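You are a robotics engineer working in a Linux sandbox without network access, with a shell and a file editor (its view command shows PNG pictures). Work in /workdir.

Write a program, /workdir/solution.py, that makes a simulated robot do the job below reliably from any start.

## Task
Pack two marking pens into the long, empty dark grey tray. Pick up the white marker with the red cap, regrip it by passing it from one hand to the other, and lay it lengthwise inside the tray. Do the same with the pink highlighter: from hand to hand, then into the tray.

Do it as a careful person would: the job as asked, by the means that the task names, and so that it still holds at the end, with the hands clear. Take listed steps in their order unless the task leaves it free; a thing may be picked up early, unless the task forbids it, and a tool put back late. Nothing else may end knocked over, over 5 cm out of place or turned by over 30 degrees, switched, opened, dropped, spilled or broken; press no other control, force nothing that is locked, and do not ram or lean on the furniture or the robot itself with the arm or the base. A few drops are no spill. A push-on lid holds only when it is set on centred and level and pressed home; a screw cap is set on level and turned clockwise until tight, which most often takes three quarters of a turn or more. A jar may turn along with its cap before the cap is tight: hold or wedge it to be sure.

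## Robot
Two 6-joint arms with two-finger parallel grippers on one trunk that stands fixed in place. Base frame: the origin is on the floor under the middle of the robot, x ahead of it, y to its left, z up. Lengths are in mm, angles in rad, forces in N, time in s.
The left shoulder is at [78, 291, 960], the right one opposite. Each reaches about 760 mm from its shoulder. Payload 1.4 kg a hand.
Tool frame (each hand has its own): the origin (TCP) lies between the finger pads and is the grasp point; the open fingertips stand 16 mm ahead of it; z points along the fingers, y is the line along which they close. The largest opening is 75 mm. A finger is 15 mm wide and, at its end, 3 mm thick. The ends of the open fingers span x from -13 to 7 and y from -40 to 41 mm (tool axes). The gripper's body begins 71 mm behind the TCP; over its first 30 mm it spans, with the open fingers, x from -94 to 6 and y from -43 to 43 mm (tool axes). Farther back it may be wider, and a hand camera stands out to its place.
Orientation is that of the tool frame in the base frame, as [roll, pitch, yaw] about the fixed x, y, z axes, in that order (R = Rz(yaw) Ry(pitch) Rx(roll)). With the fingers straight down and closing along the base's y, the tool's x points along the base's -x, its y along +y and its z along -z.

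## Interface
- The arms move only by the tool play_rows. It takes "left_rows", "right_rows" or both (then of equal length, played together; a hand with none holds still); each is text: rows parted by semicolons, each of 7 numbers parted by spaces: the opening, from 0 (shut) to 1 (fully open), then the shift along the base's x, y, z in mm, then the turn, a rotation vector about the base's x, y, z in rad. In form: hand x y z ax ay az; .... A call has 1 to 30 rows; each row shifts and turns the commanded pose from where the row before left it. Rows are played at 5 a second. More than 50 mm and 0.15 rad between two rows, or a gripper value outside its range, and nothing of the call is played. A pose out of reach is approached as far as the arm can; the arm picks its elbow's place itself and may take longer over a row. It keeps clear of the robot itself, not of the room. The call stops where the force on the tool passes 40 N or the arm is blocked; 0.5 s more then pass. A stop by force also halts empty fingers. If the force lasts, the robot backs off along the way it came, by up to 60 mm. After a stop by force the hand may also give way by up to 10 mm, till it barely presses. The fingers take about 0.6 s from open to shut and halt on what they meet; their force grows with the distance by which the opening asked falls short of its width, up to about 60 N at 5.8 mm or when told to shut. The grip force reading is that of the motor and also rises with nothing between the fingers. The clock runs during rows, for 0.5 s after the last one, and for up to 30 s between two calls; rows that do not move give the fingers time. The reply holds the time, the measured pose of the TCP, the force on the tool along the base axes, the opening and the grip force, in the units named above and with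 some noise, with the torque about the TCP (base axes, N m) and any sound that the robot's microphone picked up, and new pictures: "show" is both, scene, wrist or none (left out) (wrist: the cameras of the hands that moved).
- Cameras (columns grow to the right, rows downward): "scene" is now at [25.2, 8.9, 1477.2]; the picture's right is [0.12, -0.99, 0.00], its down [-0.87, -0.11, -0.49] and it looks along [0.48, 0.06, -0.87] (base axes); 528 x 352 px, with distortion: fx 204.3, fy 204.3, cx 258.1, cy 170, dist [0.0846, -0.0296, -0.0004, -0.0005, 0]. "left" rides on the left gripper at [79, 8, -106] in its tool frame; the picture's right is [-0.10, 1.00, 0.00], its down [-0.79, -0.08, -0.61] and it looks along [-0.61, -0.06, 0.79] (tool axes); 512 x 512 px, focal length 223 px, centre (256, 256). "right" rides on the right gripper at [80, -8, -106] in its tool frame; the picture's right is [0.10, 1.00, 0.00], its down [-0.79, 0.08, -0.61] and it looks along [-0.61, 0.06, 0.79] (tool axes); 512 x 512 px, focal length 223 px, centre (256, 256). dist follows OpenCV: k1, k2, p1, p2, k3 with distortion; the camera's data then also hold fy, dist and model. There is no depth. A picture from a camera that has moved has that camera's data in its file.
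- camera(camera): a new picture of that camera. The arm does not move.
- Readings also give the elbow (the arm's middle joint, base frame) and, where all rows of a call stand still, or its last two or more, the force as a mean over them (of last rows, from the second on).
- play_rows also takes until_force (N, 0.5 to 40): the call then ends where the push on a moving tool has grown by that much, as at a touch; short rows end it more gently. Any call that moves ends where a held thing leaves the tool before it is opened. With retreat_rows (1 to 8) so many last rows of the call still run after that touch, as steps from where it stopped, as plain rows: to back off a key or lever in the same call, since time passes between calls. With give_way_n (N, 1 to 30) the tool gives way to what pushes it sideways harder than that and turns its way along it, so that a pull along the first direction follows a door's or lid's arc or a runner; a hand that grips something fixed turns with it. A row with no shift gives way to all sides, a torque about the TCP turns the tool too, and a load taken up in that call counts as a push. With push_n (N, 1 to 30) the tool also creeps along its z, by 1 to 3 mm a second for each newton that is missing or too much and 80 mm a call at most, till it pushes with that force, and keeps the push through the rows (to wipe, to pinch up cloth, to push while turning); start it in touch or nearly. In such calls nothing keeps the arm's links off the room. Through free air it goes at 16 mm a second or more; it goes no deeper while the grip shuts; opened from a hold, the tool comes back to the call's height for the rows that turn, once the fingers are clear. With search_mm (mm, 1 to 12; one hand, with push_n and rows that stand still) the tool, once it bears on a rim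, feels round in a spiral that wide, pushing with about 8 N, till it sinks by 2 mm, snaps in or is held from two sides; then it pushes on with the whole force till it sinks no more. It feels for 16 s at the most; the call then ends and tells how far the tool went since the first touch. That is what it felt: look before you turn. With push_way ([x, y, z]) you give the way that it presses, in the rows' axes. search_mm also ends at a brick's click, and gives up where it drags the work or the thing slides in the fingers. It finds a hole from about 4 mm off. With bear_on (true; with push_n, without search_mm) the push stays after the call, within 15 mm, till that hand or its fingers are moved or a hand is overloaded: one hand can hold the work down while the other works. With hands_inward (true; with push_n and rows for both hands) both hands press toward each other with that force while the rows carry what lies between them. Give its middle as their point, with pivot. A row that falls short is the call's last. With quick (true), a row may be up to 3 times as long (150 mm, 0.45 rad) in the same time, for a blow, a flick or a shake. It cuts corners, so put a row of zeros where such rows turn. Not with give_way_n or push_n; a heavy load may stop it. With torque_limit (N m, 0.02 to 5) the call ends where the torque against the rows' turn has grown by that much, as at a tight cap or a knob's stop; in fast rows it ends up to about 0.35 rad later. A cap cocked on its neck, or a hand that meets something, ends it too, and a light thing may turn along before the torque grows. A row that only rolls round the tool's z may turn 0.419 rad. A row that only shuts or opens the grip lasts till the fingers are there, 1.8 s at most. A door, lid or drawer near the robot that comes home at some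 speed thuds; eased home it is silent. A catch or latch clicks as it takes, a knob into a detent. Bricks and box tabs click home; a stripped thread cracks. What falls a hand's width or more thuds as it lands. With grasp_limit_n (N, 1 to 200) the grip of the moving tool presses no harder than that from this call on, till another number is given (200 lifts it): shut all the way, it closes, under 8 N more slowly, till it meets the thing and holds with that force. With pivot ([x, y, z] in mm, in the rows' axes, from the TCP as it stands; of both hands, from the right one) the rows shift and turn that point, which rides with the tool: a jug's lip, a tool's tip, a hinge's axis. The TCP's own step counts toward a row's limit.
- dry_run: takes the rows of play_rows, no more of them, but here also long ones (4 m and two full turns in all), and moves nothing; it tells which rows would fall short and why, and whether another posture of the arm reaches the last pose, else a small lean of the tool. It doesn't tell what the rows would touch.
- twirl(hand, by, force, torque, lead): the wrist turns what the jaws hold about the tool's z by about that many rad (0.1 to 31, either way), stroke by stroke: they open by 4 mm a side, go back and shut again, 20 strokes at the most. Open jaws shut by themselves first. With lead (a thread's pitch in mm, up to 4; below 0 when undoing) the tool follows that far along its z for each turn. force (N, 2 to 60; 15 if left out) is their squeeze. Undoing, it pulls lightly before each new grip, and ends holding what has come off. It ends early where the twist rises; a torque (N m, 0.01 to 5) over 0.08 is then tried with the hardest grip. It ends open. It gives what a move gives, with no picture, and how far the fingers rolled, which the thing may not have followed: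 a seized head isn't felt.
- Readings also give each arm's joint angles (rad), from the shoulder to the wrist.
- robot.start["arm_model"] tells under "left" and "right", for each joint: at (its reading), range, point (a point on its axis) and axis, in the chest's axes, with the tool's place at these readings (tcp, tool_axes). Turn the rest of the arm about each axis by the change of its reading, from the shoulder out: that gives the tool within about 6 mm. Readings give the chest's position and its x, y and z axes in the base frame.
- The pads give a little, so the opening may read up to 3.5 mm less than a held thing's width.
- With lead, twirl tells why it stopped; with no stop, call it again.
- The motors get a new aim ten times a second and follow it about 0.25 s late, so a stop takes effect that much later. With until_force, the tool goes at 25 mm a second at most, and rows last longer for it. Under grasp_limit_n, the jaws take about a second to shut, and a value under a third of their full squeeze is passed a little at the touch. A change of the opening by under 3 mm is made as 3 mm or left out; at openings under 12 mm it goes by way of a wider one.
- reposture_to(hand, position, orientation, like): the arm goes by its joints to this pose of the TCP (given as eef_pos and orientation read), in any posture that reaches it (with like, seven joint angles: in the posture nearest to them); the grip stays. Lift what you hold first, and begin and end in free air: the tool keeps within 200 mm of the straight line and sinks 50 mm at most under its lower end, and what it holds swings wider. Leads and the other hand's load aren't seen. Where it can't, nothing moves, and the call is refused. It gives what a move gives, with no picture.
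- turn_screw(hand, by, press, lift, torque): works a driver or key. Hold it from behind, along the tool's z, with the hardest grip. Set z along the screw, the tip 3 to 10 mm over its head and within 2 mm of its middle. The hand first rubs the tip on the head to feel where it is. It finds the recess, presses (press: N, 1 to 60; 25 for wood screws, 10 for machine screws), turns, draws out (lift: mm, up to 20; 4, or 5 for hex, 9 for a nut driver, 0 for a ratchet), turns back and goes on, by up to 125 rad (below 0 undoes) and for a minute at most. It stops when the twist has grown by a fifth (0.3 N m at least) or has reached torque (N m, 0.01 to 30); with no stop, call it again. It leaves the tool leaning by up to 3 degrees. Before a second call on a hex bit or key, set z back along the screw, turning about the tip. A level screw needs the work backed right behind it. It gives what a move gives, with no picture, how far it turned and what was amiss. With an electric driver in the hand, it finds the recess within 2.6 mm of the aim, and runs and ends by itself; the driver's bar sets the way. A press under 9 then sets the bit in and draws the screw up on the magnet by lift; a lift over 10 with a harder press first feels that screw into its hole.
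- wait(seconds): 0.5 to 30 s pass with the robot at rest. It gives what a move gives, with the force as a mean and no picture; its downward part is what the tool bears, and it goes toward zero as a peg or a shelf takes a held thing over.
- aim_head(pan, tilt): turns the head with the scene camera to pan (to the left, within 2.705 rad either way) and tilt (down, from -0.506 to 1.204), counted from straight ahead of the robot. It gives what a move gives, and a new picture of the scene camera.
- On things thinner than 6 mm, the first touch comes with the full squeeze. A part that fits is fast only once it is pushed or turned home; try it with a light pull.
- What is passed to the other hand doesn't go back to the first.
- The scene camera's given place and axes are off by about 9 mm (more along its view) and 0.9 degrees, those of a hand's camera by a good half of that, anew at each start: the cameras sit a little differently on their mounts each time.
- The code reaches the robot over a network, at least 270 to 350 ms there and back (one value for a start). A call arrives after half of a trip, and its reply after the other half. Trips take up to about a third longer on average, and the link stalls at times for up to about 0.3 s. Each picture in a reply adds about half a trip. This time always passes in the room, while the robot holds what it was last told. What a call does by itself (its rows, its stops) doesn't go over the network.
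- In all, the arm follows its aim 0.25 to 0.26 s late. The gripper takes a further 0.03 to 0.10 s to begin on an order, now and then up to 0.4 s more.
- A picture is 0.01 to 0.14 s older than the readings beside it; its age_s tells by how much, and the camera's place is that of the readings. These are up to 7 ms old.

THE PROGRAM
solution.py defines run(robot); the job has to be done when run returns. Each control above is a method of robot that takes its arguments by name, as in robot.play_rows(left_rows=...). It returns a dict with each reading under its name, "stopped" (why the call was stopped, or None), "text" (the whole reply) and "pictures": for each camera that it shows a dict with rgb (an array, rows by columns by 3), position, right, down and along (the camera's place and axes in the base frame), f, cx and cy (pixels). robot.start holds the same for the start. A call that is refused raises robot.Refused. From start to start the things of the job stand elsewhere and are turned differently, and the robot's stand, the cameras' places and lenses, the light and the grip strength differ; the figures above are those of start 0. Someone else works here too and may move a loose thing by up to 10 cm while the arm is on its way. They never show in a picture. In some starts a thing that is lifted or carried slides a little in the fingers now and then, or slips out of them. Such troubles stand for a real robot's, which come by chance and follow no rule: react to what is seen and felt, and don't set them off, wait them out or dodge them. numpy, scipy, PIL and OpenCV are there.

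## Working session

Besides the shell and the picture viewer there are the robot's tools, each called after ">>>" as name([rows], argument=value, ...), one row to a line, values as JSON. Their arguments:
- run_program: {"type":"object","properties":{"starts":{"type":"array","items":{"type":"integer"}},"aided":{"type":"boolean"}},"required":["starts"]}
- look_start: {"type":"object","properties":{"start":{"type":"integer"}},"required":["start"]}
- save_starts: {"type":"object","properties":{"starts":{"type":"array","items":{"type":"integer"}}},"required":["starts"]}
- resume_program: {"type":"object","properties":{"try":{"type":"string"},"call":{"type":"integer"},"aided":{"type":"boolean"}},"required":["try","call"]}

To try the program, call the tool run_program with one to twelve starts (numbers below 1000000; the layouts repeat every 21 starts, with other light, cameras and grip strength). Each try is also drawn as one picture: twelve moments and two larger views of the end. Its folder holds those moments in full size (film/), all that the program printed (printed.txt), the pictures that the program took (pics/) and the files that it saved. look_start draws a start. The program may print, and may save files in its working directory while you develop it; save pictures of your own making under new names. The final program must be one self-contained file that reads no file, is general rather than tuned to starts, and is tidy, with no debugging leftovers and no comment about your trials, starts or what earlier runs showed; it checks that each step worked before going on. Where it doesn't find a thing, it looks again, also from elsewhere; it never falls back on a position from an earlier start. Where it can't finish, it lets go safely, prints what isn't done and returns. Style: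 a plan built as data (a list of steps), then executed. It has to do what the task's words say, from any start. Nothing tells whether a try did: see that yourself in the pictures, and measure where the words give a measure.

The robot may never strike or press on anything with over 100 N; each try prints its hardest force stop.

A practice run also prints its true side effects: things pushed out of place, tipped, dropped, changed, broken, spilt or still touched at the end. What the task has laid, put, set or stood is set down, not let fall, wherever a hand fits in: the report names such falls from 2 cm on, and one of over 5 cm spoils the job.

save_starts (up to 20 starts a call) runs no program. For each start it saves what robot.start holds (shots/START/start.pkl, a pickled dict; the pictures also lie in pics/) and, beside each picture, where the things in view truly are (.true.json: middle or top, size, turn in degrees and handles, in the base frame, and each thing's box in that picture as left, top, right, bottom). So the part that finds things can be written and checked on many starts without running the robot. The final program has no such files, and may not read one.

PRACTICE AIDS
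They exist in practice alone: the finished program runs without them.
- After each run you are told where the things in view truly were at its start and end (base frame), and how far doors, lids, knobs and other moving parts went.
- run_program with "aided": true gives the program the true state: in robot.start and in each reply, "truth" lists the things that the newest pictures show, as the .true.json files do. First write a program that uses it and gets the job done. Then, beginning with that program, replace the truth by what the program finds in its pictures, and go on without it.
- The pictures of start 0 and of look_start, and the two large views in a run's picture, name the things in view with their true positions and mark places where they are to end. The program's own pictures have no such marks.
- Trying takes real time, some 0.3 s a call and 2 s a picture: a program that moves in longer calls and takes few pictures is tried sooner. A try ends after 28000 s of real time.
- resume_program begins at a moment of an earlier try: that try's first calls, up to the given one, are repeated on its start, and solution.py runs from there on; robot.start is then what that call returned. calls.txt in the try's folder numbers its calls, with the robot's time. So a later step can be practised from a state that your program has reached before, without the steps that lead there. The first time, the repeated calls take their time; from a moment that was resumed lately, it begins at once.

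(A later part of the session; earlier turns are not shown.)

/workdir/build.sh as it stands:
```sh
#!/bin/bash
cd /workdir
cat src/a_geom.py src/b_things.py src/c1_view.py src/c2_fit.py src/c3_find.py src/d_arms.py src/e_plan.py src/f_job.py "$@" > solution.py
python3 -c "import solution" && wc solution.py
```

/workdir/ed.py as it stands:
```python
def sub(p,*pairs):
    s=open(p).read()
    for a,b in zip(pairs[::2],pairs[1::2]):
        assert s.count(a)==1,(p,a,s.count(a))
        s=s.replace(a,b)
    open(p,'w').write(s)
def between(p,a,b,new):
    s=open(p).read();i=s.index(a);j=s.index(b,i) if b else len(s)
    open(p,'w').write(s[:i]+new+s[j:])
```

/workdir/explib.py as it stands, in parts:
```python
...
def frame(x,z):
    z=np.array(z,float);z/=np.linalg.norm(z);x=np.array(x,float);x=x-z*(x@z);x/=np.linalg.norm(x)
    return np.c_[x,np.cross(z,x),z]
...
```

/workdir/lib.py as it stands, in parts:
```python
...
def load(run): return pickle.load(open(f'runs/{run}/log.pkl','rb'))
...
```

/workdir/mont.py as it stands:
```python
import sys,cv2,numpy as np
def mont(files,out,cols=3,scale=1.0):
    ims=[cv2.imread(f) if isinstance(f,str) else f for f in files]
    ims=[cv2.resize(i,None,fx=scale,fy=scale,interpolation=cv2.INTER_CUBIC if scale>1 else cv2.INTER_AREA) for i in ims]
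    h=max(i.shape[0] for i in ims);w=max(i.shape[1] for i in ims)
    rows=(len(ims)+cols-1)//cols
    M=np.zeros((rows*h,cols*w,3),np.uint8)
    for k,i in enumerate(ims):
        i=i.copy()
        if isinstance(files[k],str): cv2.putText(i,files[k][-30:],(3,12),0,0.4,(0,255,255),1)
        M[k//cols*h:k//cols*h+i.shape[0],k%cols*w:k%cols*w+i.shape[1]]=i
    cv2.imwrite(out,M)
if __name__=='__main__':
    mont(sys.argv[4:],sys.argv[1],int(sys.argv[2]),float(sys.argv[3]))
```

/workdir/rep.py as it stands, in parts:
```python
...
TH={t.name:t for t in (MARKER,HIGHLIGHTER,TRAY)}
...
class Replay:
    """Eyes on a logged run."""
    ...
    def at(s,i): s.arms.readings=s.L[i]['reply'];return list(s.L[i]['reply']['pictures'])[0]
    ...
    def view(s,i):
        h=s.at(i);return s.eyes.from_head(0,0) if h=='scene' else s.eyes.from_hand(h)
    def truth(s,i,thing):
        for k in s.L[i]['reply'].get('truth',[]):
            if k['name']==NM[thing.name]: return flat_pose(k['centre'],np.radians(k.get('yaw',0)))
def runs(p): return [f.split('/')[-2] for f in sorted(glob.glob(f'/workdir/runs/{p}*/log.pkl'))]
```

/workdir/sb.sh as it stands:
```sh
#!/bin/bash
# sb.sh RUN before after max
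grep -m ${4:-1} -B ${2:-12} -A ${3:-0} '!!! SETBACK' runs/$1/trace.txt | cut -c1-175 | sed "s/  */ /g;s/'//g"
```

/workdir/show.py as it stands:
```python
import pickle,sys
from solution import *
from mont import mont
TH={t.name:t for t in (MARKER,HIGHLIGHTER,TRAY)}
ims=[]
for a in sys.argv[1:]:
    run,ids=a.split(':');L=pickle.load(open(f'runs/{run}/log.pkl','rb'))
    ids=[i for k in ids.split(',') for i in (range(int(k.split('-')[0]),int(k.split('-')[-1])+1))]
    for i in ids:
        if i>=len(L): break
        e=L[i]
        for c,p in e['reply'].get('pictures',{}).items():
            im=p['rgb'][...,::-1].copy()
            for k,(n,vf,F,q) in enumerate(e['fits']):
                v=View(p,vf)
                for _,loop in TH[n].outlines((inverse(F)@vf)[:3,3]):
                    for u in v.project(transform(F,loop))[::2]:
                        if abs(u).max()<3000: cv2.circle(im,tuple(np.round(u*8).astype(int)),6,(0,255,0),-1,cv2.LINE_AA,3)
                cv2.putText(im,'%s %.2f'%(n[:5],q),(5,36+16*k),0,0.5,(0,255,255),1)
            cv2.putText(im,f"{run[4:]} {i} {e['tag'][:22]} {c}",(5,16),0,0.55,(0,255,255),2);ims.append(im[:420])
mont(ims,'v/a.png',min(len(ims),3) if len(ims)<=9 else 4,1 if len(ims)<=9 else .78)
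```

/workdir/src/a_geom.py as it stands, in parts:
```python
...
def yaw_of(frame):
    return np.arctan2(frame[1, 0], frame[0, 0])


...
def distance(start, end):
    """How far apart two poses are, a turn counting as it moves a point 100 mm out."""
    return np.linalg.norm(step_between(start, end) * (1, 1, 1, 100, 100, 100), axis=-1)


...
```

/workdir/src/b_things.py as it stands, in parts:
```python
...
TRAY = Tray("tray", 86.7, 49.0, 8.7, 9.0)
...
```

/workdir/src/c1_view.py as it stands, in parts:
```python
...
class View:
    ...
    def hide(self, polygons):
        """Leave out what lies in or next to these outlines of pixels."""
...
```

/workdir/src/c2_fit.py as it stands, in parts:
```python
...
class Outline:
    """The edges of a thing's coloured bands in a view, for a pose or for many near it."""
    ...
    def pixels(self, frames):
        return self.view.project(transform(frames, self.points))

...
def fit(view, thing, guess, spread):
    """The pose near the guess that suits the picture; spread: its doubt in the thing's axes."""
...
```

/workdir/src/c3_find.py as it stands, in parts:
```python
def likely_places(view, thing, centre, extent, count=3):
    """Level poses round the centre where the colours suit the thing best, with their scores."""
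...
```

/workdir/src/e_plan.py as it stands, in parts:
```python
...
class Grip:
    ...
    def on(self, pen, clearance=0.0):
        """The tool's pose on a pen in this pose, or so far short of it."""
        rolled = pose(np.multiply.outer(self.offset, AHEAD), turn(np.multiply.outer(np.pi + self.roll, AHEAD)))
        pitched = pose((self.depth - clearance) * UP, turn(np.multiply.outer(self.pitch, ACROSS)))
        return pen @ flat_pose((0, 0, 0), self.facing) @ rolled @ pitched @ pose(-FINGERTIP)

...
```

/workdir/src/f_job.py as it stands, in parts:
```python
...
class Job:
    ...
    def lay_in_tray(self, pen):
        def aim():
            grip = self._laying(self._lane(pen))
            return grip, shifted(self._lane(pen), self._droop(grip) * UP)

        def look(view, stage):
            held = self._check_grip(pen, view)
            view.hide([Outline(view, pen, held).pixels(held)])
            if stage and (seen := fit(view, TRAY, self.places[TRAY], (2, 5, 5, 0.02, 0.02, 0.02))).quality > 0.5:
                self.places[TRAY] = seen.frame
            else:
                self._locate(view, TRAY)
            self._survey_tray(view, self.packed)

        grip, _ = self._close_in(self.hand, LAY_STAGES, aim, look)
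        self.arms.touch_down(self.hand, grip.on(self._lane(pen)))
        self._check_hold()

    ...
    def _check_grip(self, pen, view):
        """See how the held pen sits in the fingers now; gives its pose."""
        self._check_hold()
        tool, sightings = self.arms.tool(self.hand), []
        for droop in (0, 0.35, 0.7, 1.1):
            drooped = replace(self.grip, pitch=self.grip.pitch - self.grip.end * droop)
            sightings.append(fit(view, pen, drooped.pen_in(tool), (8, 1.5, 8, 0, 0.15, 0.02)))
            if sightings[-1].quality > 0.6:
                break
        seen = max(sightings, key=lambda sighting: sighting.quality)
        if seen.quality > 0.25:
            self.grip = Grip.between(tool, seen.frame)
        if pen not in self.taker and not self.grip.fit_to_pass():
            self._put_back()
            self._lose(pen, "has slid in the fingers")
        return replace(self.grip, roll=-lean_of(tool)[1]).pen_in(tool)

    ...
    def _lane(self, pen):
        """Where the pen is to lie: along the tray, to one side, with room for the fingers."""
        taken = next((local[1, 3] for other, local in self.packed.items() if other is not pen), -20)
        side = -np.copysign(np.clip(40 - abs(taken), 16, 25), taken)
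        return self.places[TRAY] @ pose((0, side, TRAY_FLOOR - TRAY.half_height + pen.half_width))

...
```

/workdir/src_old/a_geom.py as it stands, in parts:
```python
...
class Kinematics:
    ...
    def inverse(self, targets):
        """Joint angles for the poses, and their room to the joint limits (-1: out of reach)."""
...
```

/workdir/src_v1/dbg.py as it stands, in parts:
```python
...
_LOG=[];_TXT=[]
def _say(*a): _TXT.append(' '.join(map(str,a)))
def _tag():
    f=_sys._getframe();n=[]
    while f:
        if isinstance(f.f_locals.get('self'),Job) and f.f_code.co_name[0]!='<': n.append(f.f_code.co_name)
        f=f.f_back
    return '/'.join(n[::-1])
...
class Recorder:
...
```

View /workdir/v/a.png

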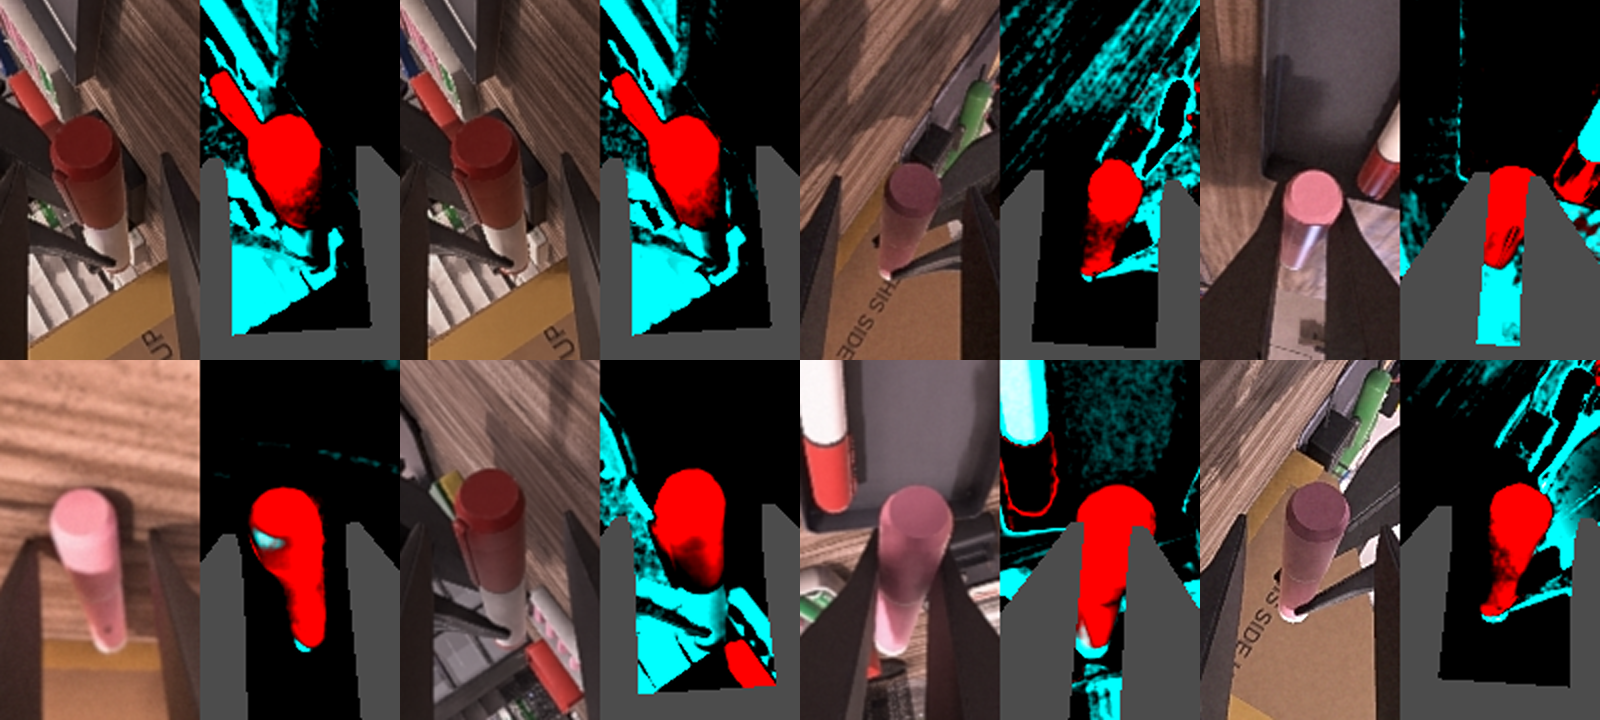

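```bash
cd /workdir && grep -E '^[0-9].*left the tool' runs/0*/trace.txt | cut -c1-110; grep -A5 -E '^(66|68|70) ' runs/011_start44/trace.txt | grep 'fit pink' | sed 's/.* q / q /'; python3 - <<'E'
from ed import *
sub('src/f_job.py','''        seen = max(sightings, key=lambda sighting: sighting.quality)
''','''        seen = max(sightings, key=lambda sighting: sighting.quality + 0.08 * (sighting is sightings[0]))
''','grip.on(self._lane(pen)))','grip.on(self._lane(pen), 3))')
E
cat > src/dbg_drop.py <<'E'

_ga=Recorder.__getattr__
def _ga2(s,n):
    g=_ga(s,n)
    if n!='play_rows': return g
    def f(**k):
        if 'rng' not in s.__dict__:
            s.rng=np.random.default_rng(int(s.start['pictures']['scene']['rgb'].sum())+SEED);s.left=2
        h='left' if 'left_rows' in k else 'right';rows=[r.split() for r in k[h+'_rows'].split(';')];t=_tag()
        p={'take_over':.3,'lay_in_tray/_close_in':.35}.get(t,0)
        if s.left and float(rows[0][0])==0 and len(rows)>=6 and _LOG[-1]['reply'][h+'_finger_gap']>10 and s.rng.random()<p:
            s.left-=1;a=int(s.rng.integers(0,len(rows)-2));rows+=[['0']*7 for _ in range(min(4,30-len(rows)))]
            for r in rows[a:a+3]: r[0]='0.34'
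            k[h+'_rows']=';'.join(' '.join(r) for r in rows);_say('>>> DROP',a,len(rows));print('drop in',t)
        return g(**k)
    return f
Recorder.__getattr__=_ga2
SEED=0
E
./build.sh src/dbg.py src/dbg_drop.py
```

```text
runs/010_start20/trace.txt:20 52.5 hand_over r [ 500.7 -229.1  828.2] [-19.  47.  -5.] F [0.8, -0.3, 1.4] gap 
runs/010_start20/trace.txt:73 183.4 pick_up l [571.8 183.  835.8] [-13.  -0. -12.] F [3.7, -1.0, 0.8] gap 0.0 
runs/012_start59/trace.txt:18 48.9 lift/_rise r [ 452.  -164.   828.1] [ 61.   0. -10.] F [0.6, -0.2, -1.1] ga
runs/012_start60/trace.txt:18 48.8 lift/_rise r [ 562.1 -292.4  828.6] [-103.   10.    6.] F [-1.0, 0.7, -0.2]
 q 0.42 seen 0.43 | off 37 pitch -38 depth 7.3 y 0.1
 q 0.24 seen 0.42 | off 29 pitch -45 depth 6.2 y 0.1
 q 0.20 seen 0.66 | off 38 pitch -69 depth 12.7 y -4.8
 q 0.01 seen 0.72 | off -33 pitch 87 depth -8.2 y 2.6
 q 0.34 seen 0.43 | off 40 pitch -38 depth 6.7 y 0.1
 q 0.49 seen 0.05 | off 25 pitch -54 depth 2.0 y -0.4
 q 0.04 seen 0.69 | off 31 pitch -84 depth 6.2 y 1.9
 q 0.03 seen 0.74 | off -35 pitch 84 depth -11.3 y 3.3
 q 0.31 seen 0.41 | off 28 pitch -47 depth 5.6 y -0.4
 q 0.10 seen 0.39 | off 22 pitch -63 depth 8.6 y 0.5
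 q 0.03 seen 0.69 | off 25 pitch -88 depth 2.5 y 1.9
 q -0.01 seen 0.77 | off -25 pitch 65 depth -2.6 y 3.2
 1183  6109 55747 solution.py
```

>>> run_program(starts=[58,63,64,65,67,68,70,72,73,77], aided=true)

```text
start 58: the program ran to its end; ended at 313 s after 111 calls; force stops 0; side effects: none; picture: runs/013_start58/film.png
truly, at the start (base frame, mm): marker pen middle [576.0, -203.0, 759.0], turned 134.0 degrees; craft stick tray middle [514.0, -34.0, 759.0], turned 82.0 degrees; highlighter middle [581.0, 191.0, 758.0], turned -157.0 degrees
truly, at the end (base frame, mm): marker pen middle [500.0, -33.0, 764.0], turned 82.0 degrees; craft stick tray middle [517.0, -35.0, 759.0], turned 83.0 degrees; highlighter middle [546.0, -19.0, 762.0], turned -98.0 degrees; adapter cord middle [655.0, 534.0, 752.0]
truly, parts that move: test button slides from 0 (shut) to 2 (open) mm: -0 at the start, -0 to -0 on the way, -0 at the end; top drawer unit drawer slides from 0 (shut) to 455 (open) mm: 0 at the start, 0 to 0 on the way, 0 at the end
drop in take_over
Setback: the white marker has slipped out of the fingers
drop in lay_in_tray/_close_in
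Setback: the pink highlighter has slipped out of the fingers
Both pens were passed from hand to hand and lie lengthwise in the tray.

start 63: the program ran to its end; ended at 300 s after 108 calls; force stops 0; side effects: none; picture: runs/013_start63/film.png
truly, at the start (base frame, mm): marker pen middle [588.0, -122.0, 759.0], turned 41.0 degrees; craft stick tray middle [553.0, 31.0, 759.0], turned -31.0 degrees
truly, at the end (base frame, mm): marker pen middle [545.0, 8.0, 762.0], turned -32.0 degrees; craft stick tray middle [557.0, 28.0, 759.0], turned -31.0 degrees; highlighter middle [570.0, 42.0, 762.0], turned -32.0 degrees; adapter cord middle [655.0, 484.0, 752.0]
truly, parts that move: test button slides from 0 (shut) to 2 (open) mm: -0 at the start, -0 to -0 on the way, -0 at the end; top drawer unit drawer slides from 0 (shut) to 455 (open) mm: 0 at the start, 0 to 0 on the way, 0 at the end
drop in take_over
Setback: the pink highlighter has slipped out of the fingers
drop in lay_in_tray/_close_in
Setback: the pink highlighter has slipped out of the fingers
Both pens were passed from hand to hand and lie lengthwise in the tray.

start 64: the program ran to its end; ended at 293 s after 107 calls; force stops 0; side effects: none; picture: runs/013_start64/film.png
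truly, at the start (base frame, mm): marker pen middle [504.0, -264.0, 759.0], turned 61.0 degrees; craft stick tray middle [486.0, -15.0, 759.0], turned 4.0 degrees; highlighter middle [455.0, 134.0, 758.0], turned -117.0 degrees; 9 volt adapter middle [722.0, 295.0, 776.0], turned -90.0 degrees
truly, at the end (base frame, mm): marker pen middle [482.0, 3.0, 762.0], turned -1.0 degrees; craft stick tray middle [487.0, -20.0, 759.0], turned 5.0 degrees; highlighter middle [493.0, -35.0, 762.0], turned -176.0 degrees; adapter cord middle [655.0, 484.0, 752.0]
truly, parts that move: top drawer unit drawer slides from 0 (shut) to 455 (open) mm: 0 at the start, 0 to 0 on the way, 0 at the end; test button slides from 0 (shut) to 2 (open) mm: -0 at the start, -0 to -0 on the way, -0 at the end
drop in take_over
Setback: the pink highlighter has slipped out of the fingers
drop in lay_in_tray/_close_in
Setback: the pink highlighter has slipped out of the fingers
Both pens were passed from hand to hand and lie lengthwise in the tray.

start 65: the program ran to its end; ended at 305 s after 107 calls; force stops 0; side effects: none; picture: runs/013_start65/film.png
truly, at the start (base frame, mm): marker pen middle [459.0, -160.0, 759.0], turned -94.0 degrees; craft stick tray middle [523.0, 26.0, 759.0], turned 90.0 degrees; highlighter middle [484.0, 275.0, 758.0], turned 101.0 degrees
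truly, at the end (base frame, mm): marker pen middle [497.0, 23.0, 762.0], turned 92.0 degrees; craft stick tray middle [530.0, 26.0, 759.0], turned 92.0 degrees; highlighter middle [555.0, 25.0, 762.0], turned -87.0 degrees; adapter cord middle [655.0, 534.0, 752.0]
truly, parts that move: kitchen scale tare button slides from 0 (shut) to 2 (open) mm: -0 at the start, -0 to -0 on the way, -0 at the end; test button slides from 0 (shut) to 2 (open) mm: -0 at the start, -0 to -0 on the way, -0 at the end; top drawer unit drawer slides from 0 (shut) to 455 (open) mm: 0 at the start, 0 to 0 on the way, 0 at the end; tester needle turns from 0 (shut) to 84 (open) degrees: 0 at the start, 0 to 0 on the way, 0 at the end
drop in lay_in_tray/_close_in
Setback: the white marker has slipped out of the fingers
drop in lay_in_tray/_close_in
Setback: the white marker has slipped out of the fingers
Both pens were passed from hand to hand and lie lengthwise in the tray.

start 67: the program ran to its end; ended at 292 s after 107 calls; force stops 0; side effects: none; picture: runs/013_start67/film.png
truly, at the start (base frame, mm): marker pen middle [444.0, -241.0, 759.0], turned -6.0 degrees; craft stick tray middle [501.0, 36.0, 759.0], turned -88.0 degrees; highlighter middle [464.0, 226.0, 758.0], turned 11.0 degrees
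truly, at the end (base frame, mm): marker pen middle [495.0, 42.0, 763.0], turned -81.0 degrees; craft stick tray middle [501.0, 38.0, 759.0], turned -86.0 degrees; highlighter middle [529.0, 49.0, 762.0], turned 91.0 degrees; adapter cord middle [655.0, 584.0, 752.0]
truly, parts that move: test button slides from 0 (shut) to 2 (open) mm: -0 at the start, -0 to -0 on the way, -0 at the end; kitchen scale tare button slides from 0 (shut) to 2 (open) mm: -0 at the start, -0 to -0 on the way, -0 at the end; top drawer unit drawer slides from 0 (shut) to 455 (open) mm: 0 at the start, 0 to 0 on the way, 0 at the end
drop in take_over
Setback: the white marker has slipped out of the fingers
drop in take_over
Setback: the white marker has slipped out of the fingers
Both pens were passed from hand to hand and lie lengthwise in the tray.

start 68: the program ran to its end; ended at 283 s after 103 calls; force stops 0; side effects: none; picture: runs/013_start68/film.png
truly, at the start (base frame, mm): marker pen middle [598.0, -241.0, 759.0], turned -87.0 degrees; craft stick tray middle [474.0, -13.0, 759.0], turned 11.0 degrees; highlighter middle [585.0, 195.0, 758.0], turned -5.0 degrees
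truly, at the end (base frame, mm): marker pen middle [473.0, 12.0, 763.0], turned -170.0 degrees; craft stick tray middle [474.0, -9.0, 759.0], turned 11.0 degrees; highlighter middle [478.0, -34.0, 762.0], turned 9.0 degrees; adapter cord middle [655.0, 534.0, 752.0]
truly, parts that move: kitchen scale tare button slides from 0 (shut) to 2 (open) mm: -0 at the start, -0 to -0 on the way, -0 at the end; test button slides from 0 (shut) to 2 (open) mm: -0 at the start, -0 to -0 on the way, -0 at the end; top drawer unit drawer slides from 0 (shut) to 455 (open) mm: 0 at the start, 0 to 0 on the way, 0 at the end
drop in take_over
Setback: the white marker has slipped out of the fingers
drop in lay_in_tray/_close_in
Setback: the white marker has slipped out of the fingers
Both pens were passed from hand to hand and lie lengthwise in the tray.

start 70: the program ran to its end; ended at 300 s after 106 calls; force stops 0; side effects: none; picture: runs/013_start70/film.png
truly, at the start (base frame, mm): marker pen middle [527.0, -291.0, 759.0], turned -79.0 degrees; craft stick tray middle [491.0, -31.0, 759.0], turned -87.0 degrees; highlighter middle [615.0, 116.0, 758.0], turned -100.0 degrees
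truly, at the end (base frame, mm): marker pen middle [465.0, -31.0, 762.0], turned -86.0 degrees; craft stick tray middle [488.0, -32.0, 759.0], turned -88.0 degrees; highlighter middle [505.0, -33.0, 762.0], turned 93.0 degrees
truly, parts that move: test button slides from 0 (shut) to 2 (open) mm: -0 at the start, -0 to -0 on the way, -0 at the end; top drawer unit drawer slides from 0 (shut) to 455 (open) mm: 0 at the start, 0 to 0 on the way, 0 at the end
drop in take_over
Setback: the white marker has slipped out of the fingers
drop in take_over
Setback: the white marker has slipped out of the fingers
Both pens were passed from hand to hand and lie lengthwise in the tray.

start 72: the program ran to its end; ended at 338 s after 120 calls; force stops 0; side effects: none; picture: runs/013_start72/film.png
truly, at the start (base frame, mm): marker pen middle [525.0, -185.0, 759.0], turned -64.0 degrees; craft stick tray middle [545.0, 28.0, 759.0], turned 159.0 degrees; highlighter middle [587.0, 219.0, 758.0], turned -178.0 degrees
truly, at the end (base frame, mm): marker pen middle [562.0, 9.0, 762.0], turned -33.0 degrees; craft stick tray middle [572.0, 26.0, 759.0], turned 147.0 degrees; highlighter middle [581.0, 49.0, 762.0], turned 147.0 degrees; adapter cord middle [655.0, 584.0, 752.0]
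truly, parts that move: test button slides from 0 (shut) to 2 (open) mm: -0 at the start, -0 to -0 on the way, -0 at the end; top drawer unit drawer slides from 0 (shut) to 455 (open) mm: 0 at the start, 0 to 0 on the way, 0 at the end
drop in lay_in_tray/_close_in
Setback: the white marker has slipped out of the fingers
drop in lay_in_tray/_close_in
Setback: the white marker has slipped out of the fingers
Setback: stopped in row 8 (left hand): the held thing left the tool; the commanded pose is now the measured one
Both pens were passed from hand to hand and lie lengthwise in the tray.

start 73: the program ran to its end; ended at 286 s after 104 calls; force stops 0; side effects: none; picture: runs/013_start73/film.png
truly, at the start (base frame, mm): marker pen middle [428.0, -199.0, 759.0], turned -108.0 degrees; craft stick tray middle [527.0, -11.0, 759.0], turned 69.0 degrees; highlighter middle [511.0, 326.0, 758.0], turned 141.0 degrees
truly, at the end (base frame, mm): marker pen middle [506.0, -1.0, 764.0], turned -111.0 degrees; craft stick tray middle [525.0, -8.0, 759.0], turned 69.0 degrees; highlighter middle [549.0, -22.0, 762.0], turned -110.0 degrees; adapter cord middle [655.0, 584.0, 752.0]; kitchen scale tare button middle [674.0, -562.0, 769.0], slid to -0.0 (shut 0.0, open 2.0)
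truly, parts that move: kitchen scale tare button slides from 0 (shut) to 2 (open) mm: -0 at the start, -0 to -0 on the way, -0 at the end; test button slides from 0 (shut) to 2 (open) mm: -0 at the start, -0 to -0 on the way, -0 at the end; top drawer unit drawer slides from 0 (shut) to 455 (open) mm: 0 at the start, 0 to 0 on the way, 0 at the end
drop in take_over
Setback: the pink highlighter has slipped out of the fingers
drop in take_over
Setback: the pink highlighter has slipped out of the fingers
Both pens were passed from hand to hand and lie lengthwise in the tray.

start 77: the program ran to its end; ended at 322 s after 110 calls; force stops 0; side effects: none; picture: runs/013_start77/film.png
truly, at the start (base frame, mm): marker pen middle [614.0, -196.0, 759.0], turned -71.0 degrees; craft stick tray middle [508.0, 1.0, 759.0], turned 79.0 degrees; highlighter middle [432.0, 261.0, 758.0], turned -15.0 degrees
truly, at the end (base frame, mm): marker pen middle [544.0, -23.0, 762.0], turned 79.0 degrees; craft stick tray middle [573.0, -28.0, 759.0], turned 79.0 degrees; highlighter middle [602.0, -31.0, 762.0], turned 80.0 degrees; adapter cord middle [655.0, 534.0, 752.0]
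truly, parts that move: test button slides from 0 (shut) to 2 (open) mm: -0 at the start, -0 to -0 on the way, -0 at the end; top drawer unit drawer slides from 0 (shut) to 455 (open) mm: 0 at the start, 0 to 0 on the way, 0 at the end; tester needle turns from 0 (shut) to 84 (open) degrees: 0 at the start, 0 to 0 on the way, 0 at the end
drop in take_over
Setback: the white marker has slipped out of the fingers
drop in lay_in_tray/_close_in
Setback: the white marker has slipped out of the fingers
Setback: the tray is not seen where it was
Both pens were passed from hand to hand and lie lengthwise in the tray.
```

```bash
cd /workdir && cat > w16.py <<'E'
# when the tray moved, and where pens lay at each grasp
from rep import *
for run in [r for p in sys.argv[1:] for r in runs(p)]:
    L=pickle.load(open(f'runs/{run}/log.pkl','rb'));R=Replay.__new__(Replay);R.L=L;last=None;o=run
    for i,e in enumerate(L):
        if not e['reply'].get('pictures'): continue
        t=R.truth(i,TRAY)
        if t is not None:
            if last is not None and distance(t,last)>9: o+=' [tray %d-%d %s %.0f]'%(li,i,e['tag'][:5],distance(t,last))
            last,li=t,i
        if e['tag']=='grasp' and e['fits']:
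            pen=TH[e['fits'][0][0]];p=R.truth(i,pen)
            if p is not None and np.linalg.norm((p-last)[:2,3])<140:
                l=inverse(last)@p;h=list(e['reply']['pictures'])[0];o+=' (%d %s %s y%.0f gap %.0f)'%(i,pen.name[0],l[:3,3].round(),np.degrees(yaw_of(l)),e['reply'][h+'_finger_gap'])
    if o!=run: print(o)
E
python3 w16.py 011 012 013; ./sb.sh 013_start77 4 0 3 | tail -5
```

```text
011_start46 (88 w [ -1. -16.   3.] y-0 gap 37) (119 p [-4. 25.  3.] y179 gap 27)
012_start51 [tray 67-73 inspe 14]
013_start58 (95 p [-21. -16.   3.] y176 gap 30)
013_start64 (63 p [ 14. 111.  -1.] y164 gap 36) (93 p [ -4. 134.  -1.] y-172 gap 36)
013_start65 (60 w [-30.  11.  12.] y4 gap 36)
013_start68 (57 w [ -10. -114.   -1.] y158 gap 36)
013_start72 (47 w [-11.  25.   5.] y169 gap 33) [tray 47-50 lift 24] (60 w [-5. 17.  5.] y-174 gap 36) (72 w [-8. -1.  3.] y-173 gap 36) [tray 72-75 lift 9]
013_start77 [tray 18-21 take_ 72] (60 w [  4. 108.   1.] y43 gap 36)
65 188.8 lay_in_tray/_close_in l [541.3 -92.8 856. ] [-19. -23. -31.] F [-6.0, 4.9, 0.4] gap 17.1 
 [mark 575 -93 844 y167.0 t103, craf 573 -29 759 y79.0 t0, high 432 261 758 y-15.0 t0]
 fit white [ 571.8 -104.1 854.9] yaw 165 tilt -11 d [ 0.1 -0.4 0.4] q 0.69 seen 0.52 | off 28 pitch -20 depth 7.3 y 0.2
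 find tray [572.1 -87.4 749.2] yaw 164 tilt 1 d [18.2 29.1 -9.5] q 0.22 seen 0.94 
!!! SETBACK the tray is not seen where it was
```

```bash
cd /workdir && tr(){ sed -n "/^$2 /,/^$3 /p" runs/$1/trace.txt | cut -c1-150 | sed "s/  */ /g;s/'//g"; }; tr 013_start72 45 51; echo; tr 013_start77 15 22 | grep -v -E 'fit|find'; grep -E 'find tray' runs/013_start77/trace.txt | head -4; python3 show.py 013_start72:45,47,50 013_start77:18,21,65
```

```text
45 127.4 grasp/_close_in l [512.3 13.1 805.1] [-29. -0. -26.] F [5.6, -3.0, -1.4] gap 36.0 
 [mark 545 0 764 y-33.0 t98, craf 545 28 759 y159.0 t0, high 587 219 758 y-178.0 t0]
 find white [542.7 -1.2 766. ] yaw -29 tilt 0 d [-0.3 2.5 7.2] q 0.89 seen 1.00 | off 28 pitch -25 depth -24.7 y 2.2
 find tray [543.3 25.8 761.5] yaw 162 tilt 1 d [ 4.3 -16.2 2.8] q 0.60 seen 0.84 
46 132.7 grasp l [513.1 15.9 771.8] [-29. 0. -26.] F [-1.6, 1.1, 5.2] gap 33.0 
47 133.8 grasp l [513.1 15.9 771.8] [-29. 0. -26.] F [-1.4, 0.2, 4.0] gap 33.0 
 [mark 550 -2 764 y-32.0 t97, craf 549 25 759 y159.0 t0, high 587 219 758 y-178.0 t0]
 fit white [548.8 -1.2 764. ] yaw -28 tilt 1 d [ 6.1 -0. -1.9] q 0.80 seen 1.00 | off 34 pitch -25 depth 6.5 y 1.8
48 135.7 grasp/_shut l [513.4 14.7 771.8] [-29. -0. -26.] F [-3.1, 1.2, 4.0] gap 15.6 
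49 138.1 lift/_rise l [511.7 15.8 828. ] [-29. -0. -25.] F [1.0, -1.2, -1.9] gap 15.6 
50 139.2 lift l [511.8 15.8 828.1] [-29. -0. -25.] F [0.4, -0.1, -2.5] gap 15.6 
 [mark 548 -5 818 y-33.0 t88, craf 557 21 759 y146.0 t0, high 587 219 758 y-178.0 t0]
 fit white [547.9 -5.1 818.7] yaw -30 tilt -1 d [ 1.5 -1.8 -1.3] q 0.84 seen 0.49 | off 36 pitch -26 depth 5.7 y -0.3
>>> DROP 3 10
51 143.0 lay_in_tray/_close_in l [522.1 26.2 866.8] [-23. -0. -27.] F [5.3, -3.3, -1.0] gap 0.0 

15 44.0 grasp r [ 606.3 -160.1 775.7] [111. -15. 7.] F [-3.4, -0.3, 4.7] gap 36.1 
 [mark 614 -196 759 y-71.0 t0, craf 508 1 759 y79.0 t0, high 432 261 758 y-15.0 t0]
16 45.9 grasp/_shut r [ 604.2 -161.3 773.2] [111. -14. 7.] F [-6.8, -2.1, 4.2] gap 15.8 
17 48.3 lift/_rise r [ 602.8 -162. 829. ] [111. -14. 7.] F [-0.6, 0.4, -2.2] gap 15.7 
18 49.4 lift r [ 602.9 -162. 829.1] [111. -14. 7.] F [-0.3, 0.7, -2.4] gap 15.7 
 [mark 612 -197 813 y-71.0 t6, craf 508 1 759 y79.0 t0, high 432 261 758 y-15.0 t0]
>>> DROP 13 30
19 57.0 take_over r [ 471.9 -128.1 825.3] [ 2. 60. 6.] F [9.9, 0.2, -2.5] gap 0.0 
20 58.6 take_over r [ 471.6 -125.9 827. ] [ 1. 61. 5.] F [6.4, -0.3, -2.4] gap 0.0 
21 59.6 take_over r [ 471.6 -126. 827. ] [ 0. 61. 5.] F [5.7, -1.3, -2.4] gap 0.0 
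 [mark 514 -189 759 y-107.0 t18, craf 573 -29 759 y79.0 t0, high 432 261 758 y-15.0 t0]
!!! SETBACK the white marker has slipped out of the fingers
22 61.5 recover/_back_off r [ 471.5 -126.1 827.1] [ 0. 61. 5.] F [2.5, 0.4, -1.2] gap 36.0 
       find tray [ 553.9 -116.5  746. ] yaw 162 tilt -1 d [  63.9 -123.5  -12.7] q 0.46 seen 0.73 
       find tray [572.1 -87.4 749.2] yaw 164 tilt 1 d [18.2 29.1 -9.5] q 0.22 seen 0.94 
       find tray [577.8 -48.6 769.6] yaw 74 tilt -1 d [ 24.8 -27.6  10.9] q 0.74 seen 0.81 
       find tray [582.2 -43.1 769.7] yaw 76 tilt -0 d [ 5.8 -1.2 11. ] q 0.64 seen 1.00 
```

View /workdir/v/a.png

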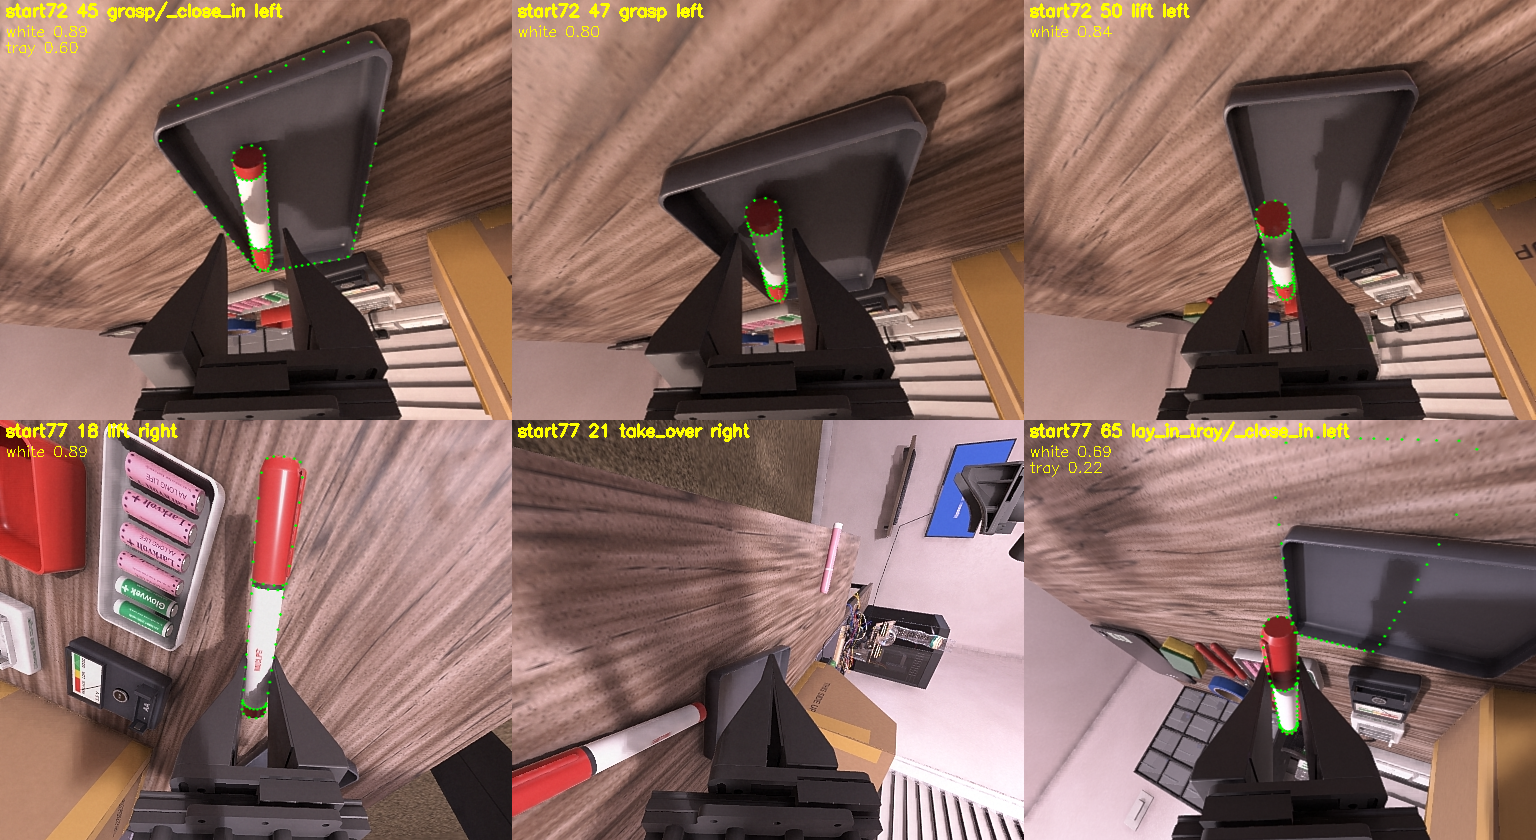

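```bash
cd /workdir && cat > w17.py <<'E'
from rep import *
from mont import mont
ims=[]
for a in sys.argv[1:]:
    run,i=a.split(':');R=Replay(run);i=int(i);e=R.L[i];v=R.view(i);h=R.at(i)
    if 'lay' in e['tag']: n,vf,F,q=e['fits'][0];v.hide([Outline(v,TH[n],F).pixels(F)])
    t=R.truth(i,TRAY);im=e['reply']['pictures'][h]['rgb'][...,::-1].copy()
    for (s,F),c in zip(likely_places(v,TRAY,t[:3,3],(210,210),3)+[(0,t)],((0,255,0),(255,255,0),(255,0,0),(0,0,255))):
        f=fit(v,TRAY,F,(8,7,7,.04,.05,.08));print(a,'%.2f'%s,F[:2,3],np.degrees(yaw_of(F)).round(),'->',f.frame[:3,3],np.degrees(yaw_of(f.frame)).round(),'%.2f %.2f'%(f.quality,f.seen))
        for u in Outline(v,TRAY,F).pixels(F): cv2.circle(im,tuple(np.int32(np.clip(u,-9,999))),1,c,-1)
    m=np.nan_to_num(np.stack([v.colours['grey'],v.colours['wood']*.5,v.colours['grey']],-1),nan=.3)
    ims+=[im[:340],np.uint8(m*255)[:340]]
mont(ims,'v/a.png',4,.75)
E
python3 w17.py 013_start77:63 010_start12:50
```

```text
013_start77:63 0.42 [615. -22.] 158.0 -> [617.2 -26.3 759.8] 162.0 0.66 0.97
013_start77:63 0.27 [643. -78.] 75.0 -> [635.  -73.8 747.7] 75.0 0.59 0.70
013_start77:63 0.16 [552. -36.] 60.0 -> [569.3 -47.6 778.3] 75.0 0.70 0.74
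013_start77:63 0.00 [573. -29.] 79.0 -> [576.  -50.6 773.7] 75.0 0.70 0.74
010_start12:50 0.30 [ 525. -171.] 172.0 -> [ 518.7 -167.9  752.3] 177.0 0.30 1.00
010_start12:50 0.20 [ 581. -199.] 0.0 -> [ 575.1 -186.9  746.3] -4.0 0.33 1.00
010_start12:50 0.17 [567. -59.] 165.0 -> [587.3 -55.5 759.4] 175.0 0.24 0.90
010_start12:50 0.00 [539. -59.] 84.0 -> [551.  -66.9 778.6] 86.0 0.53 0.75
```

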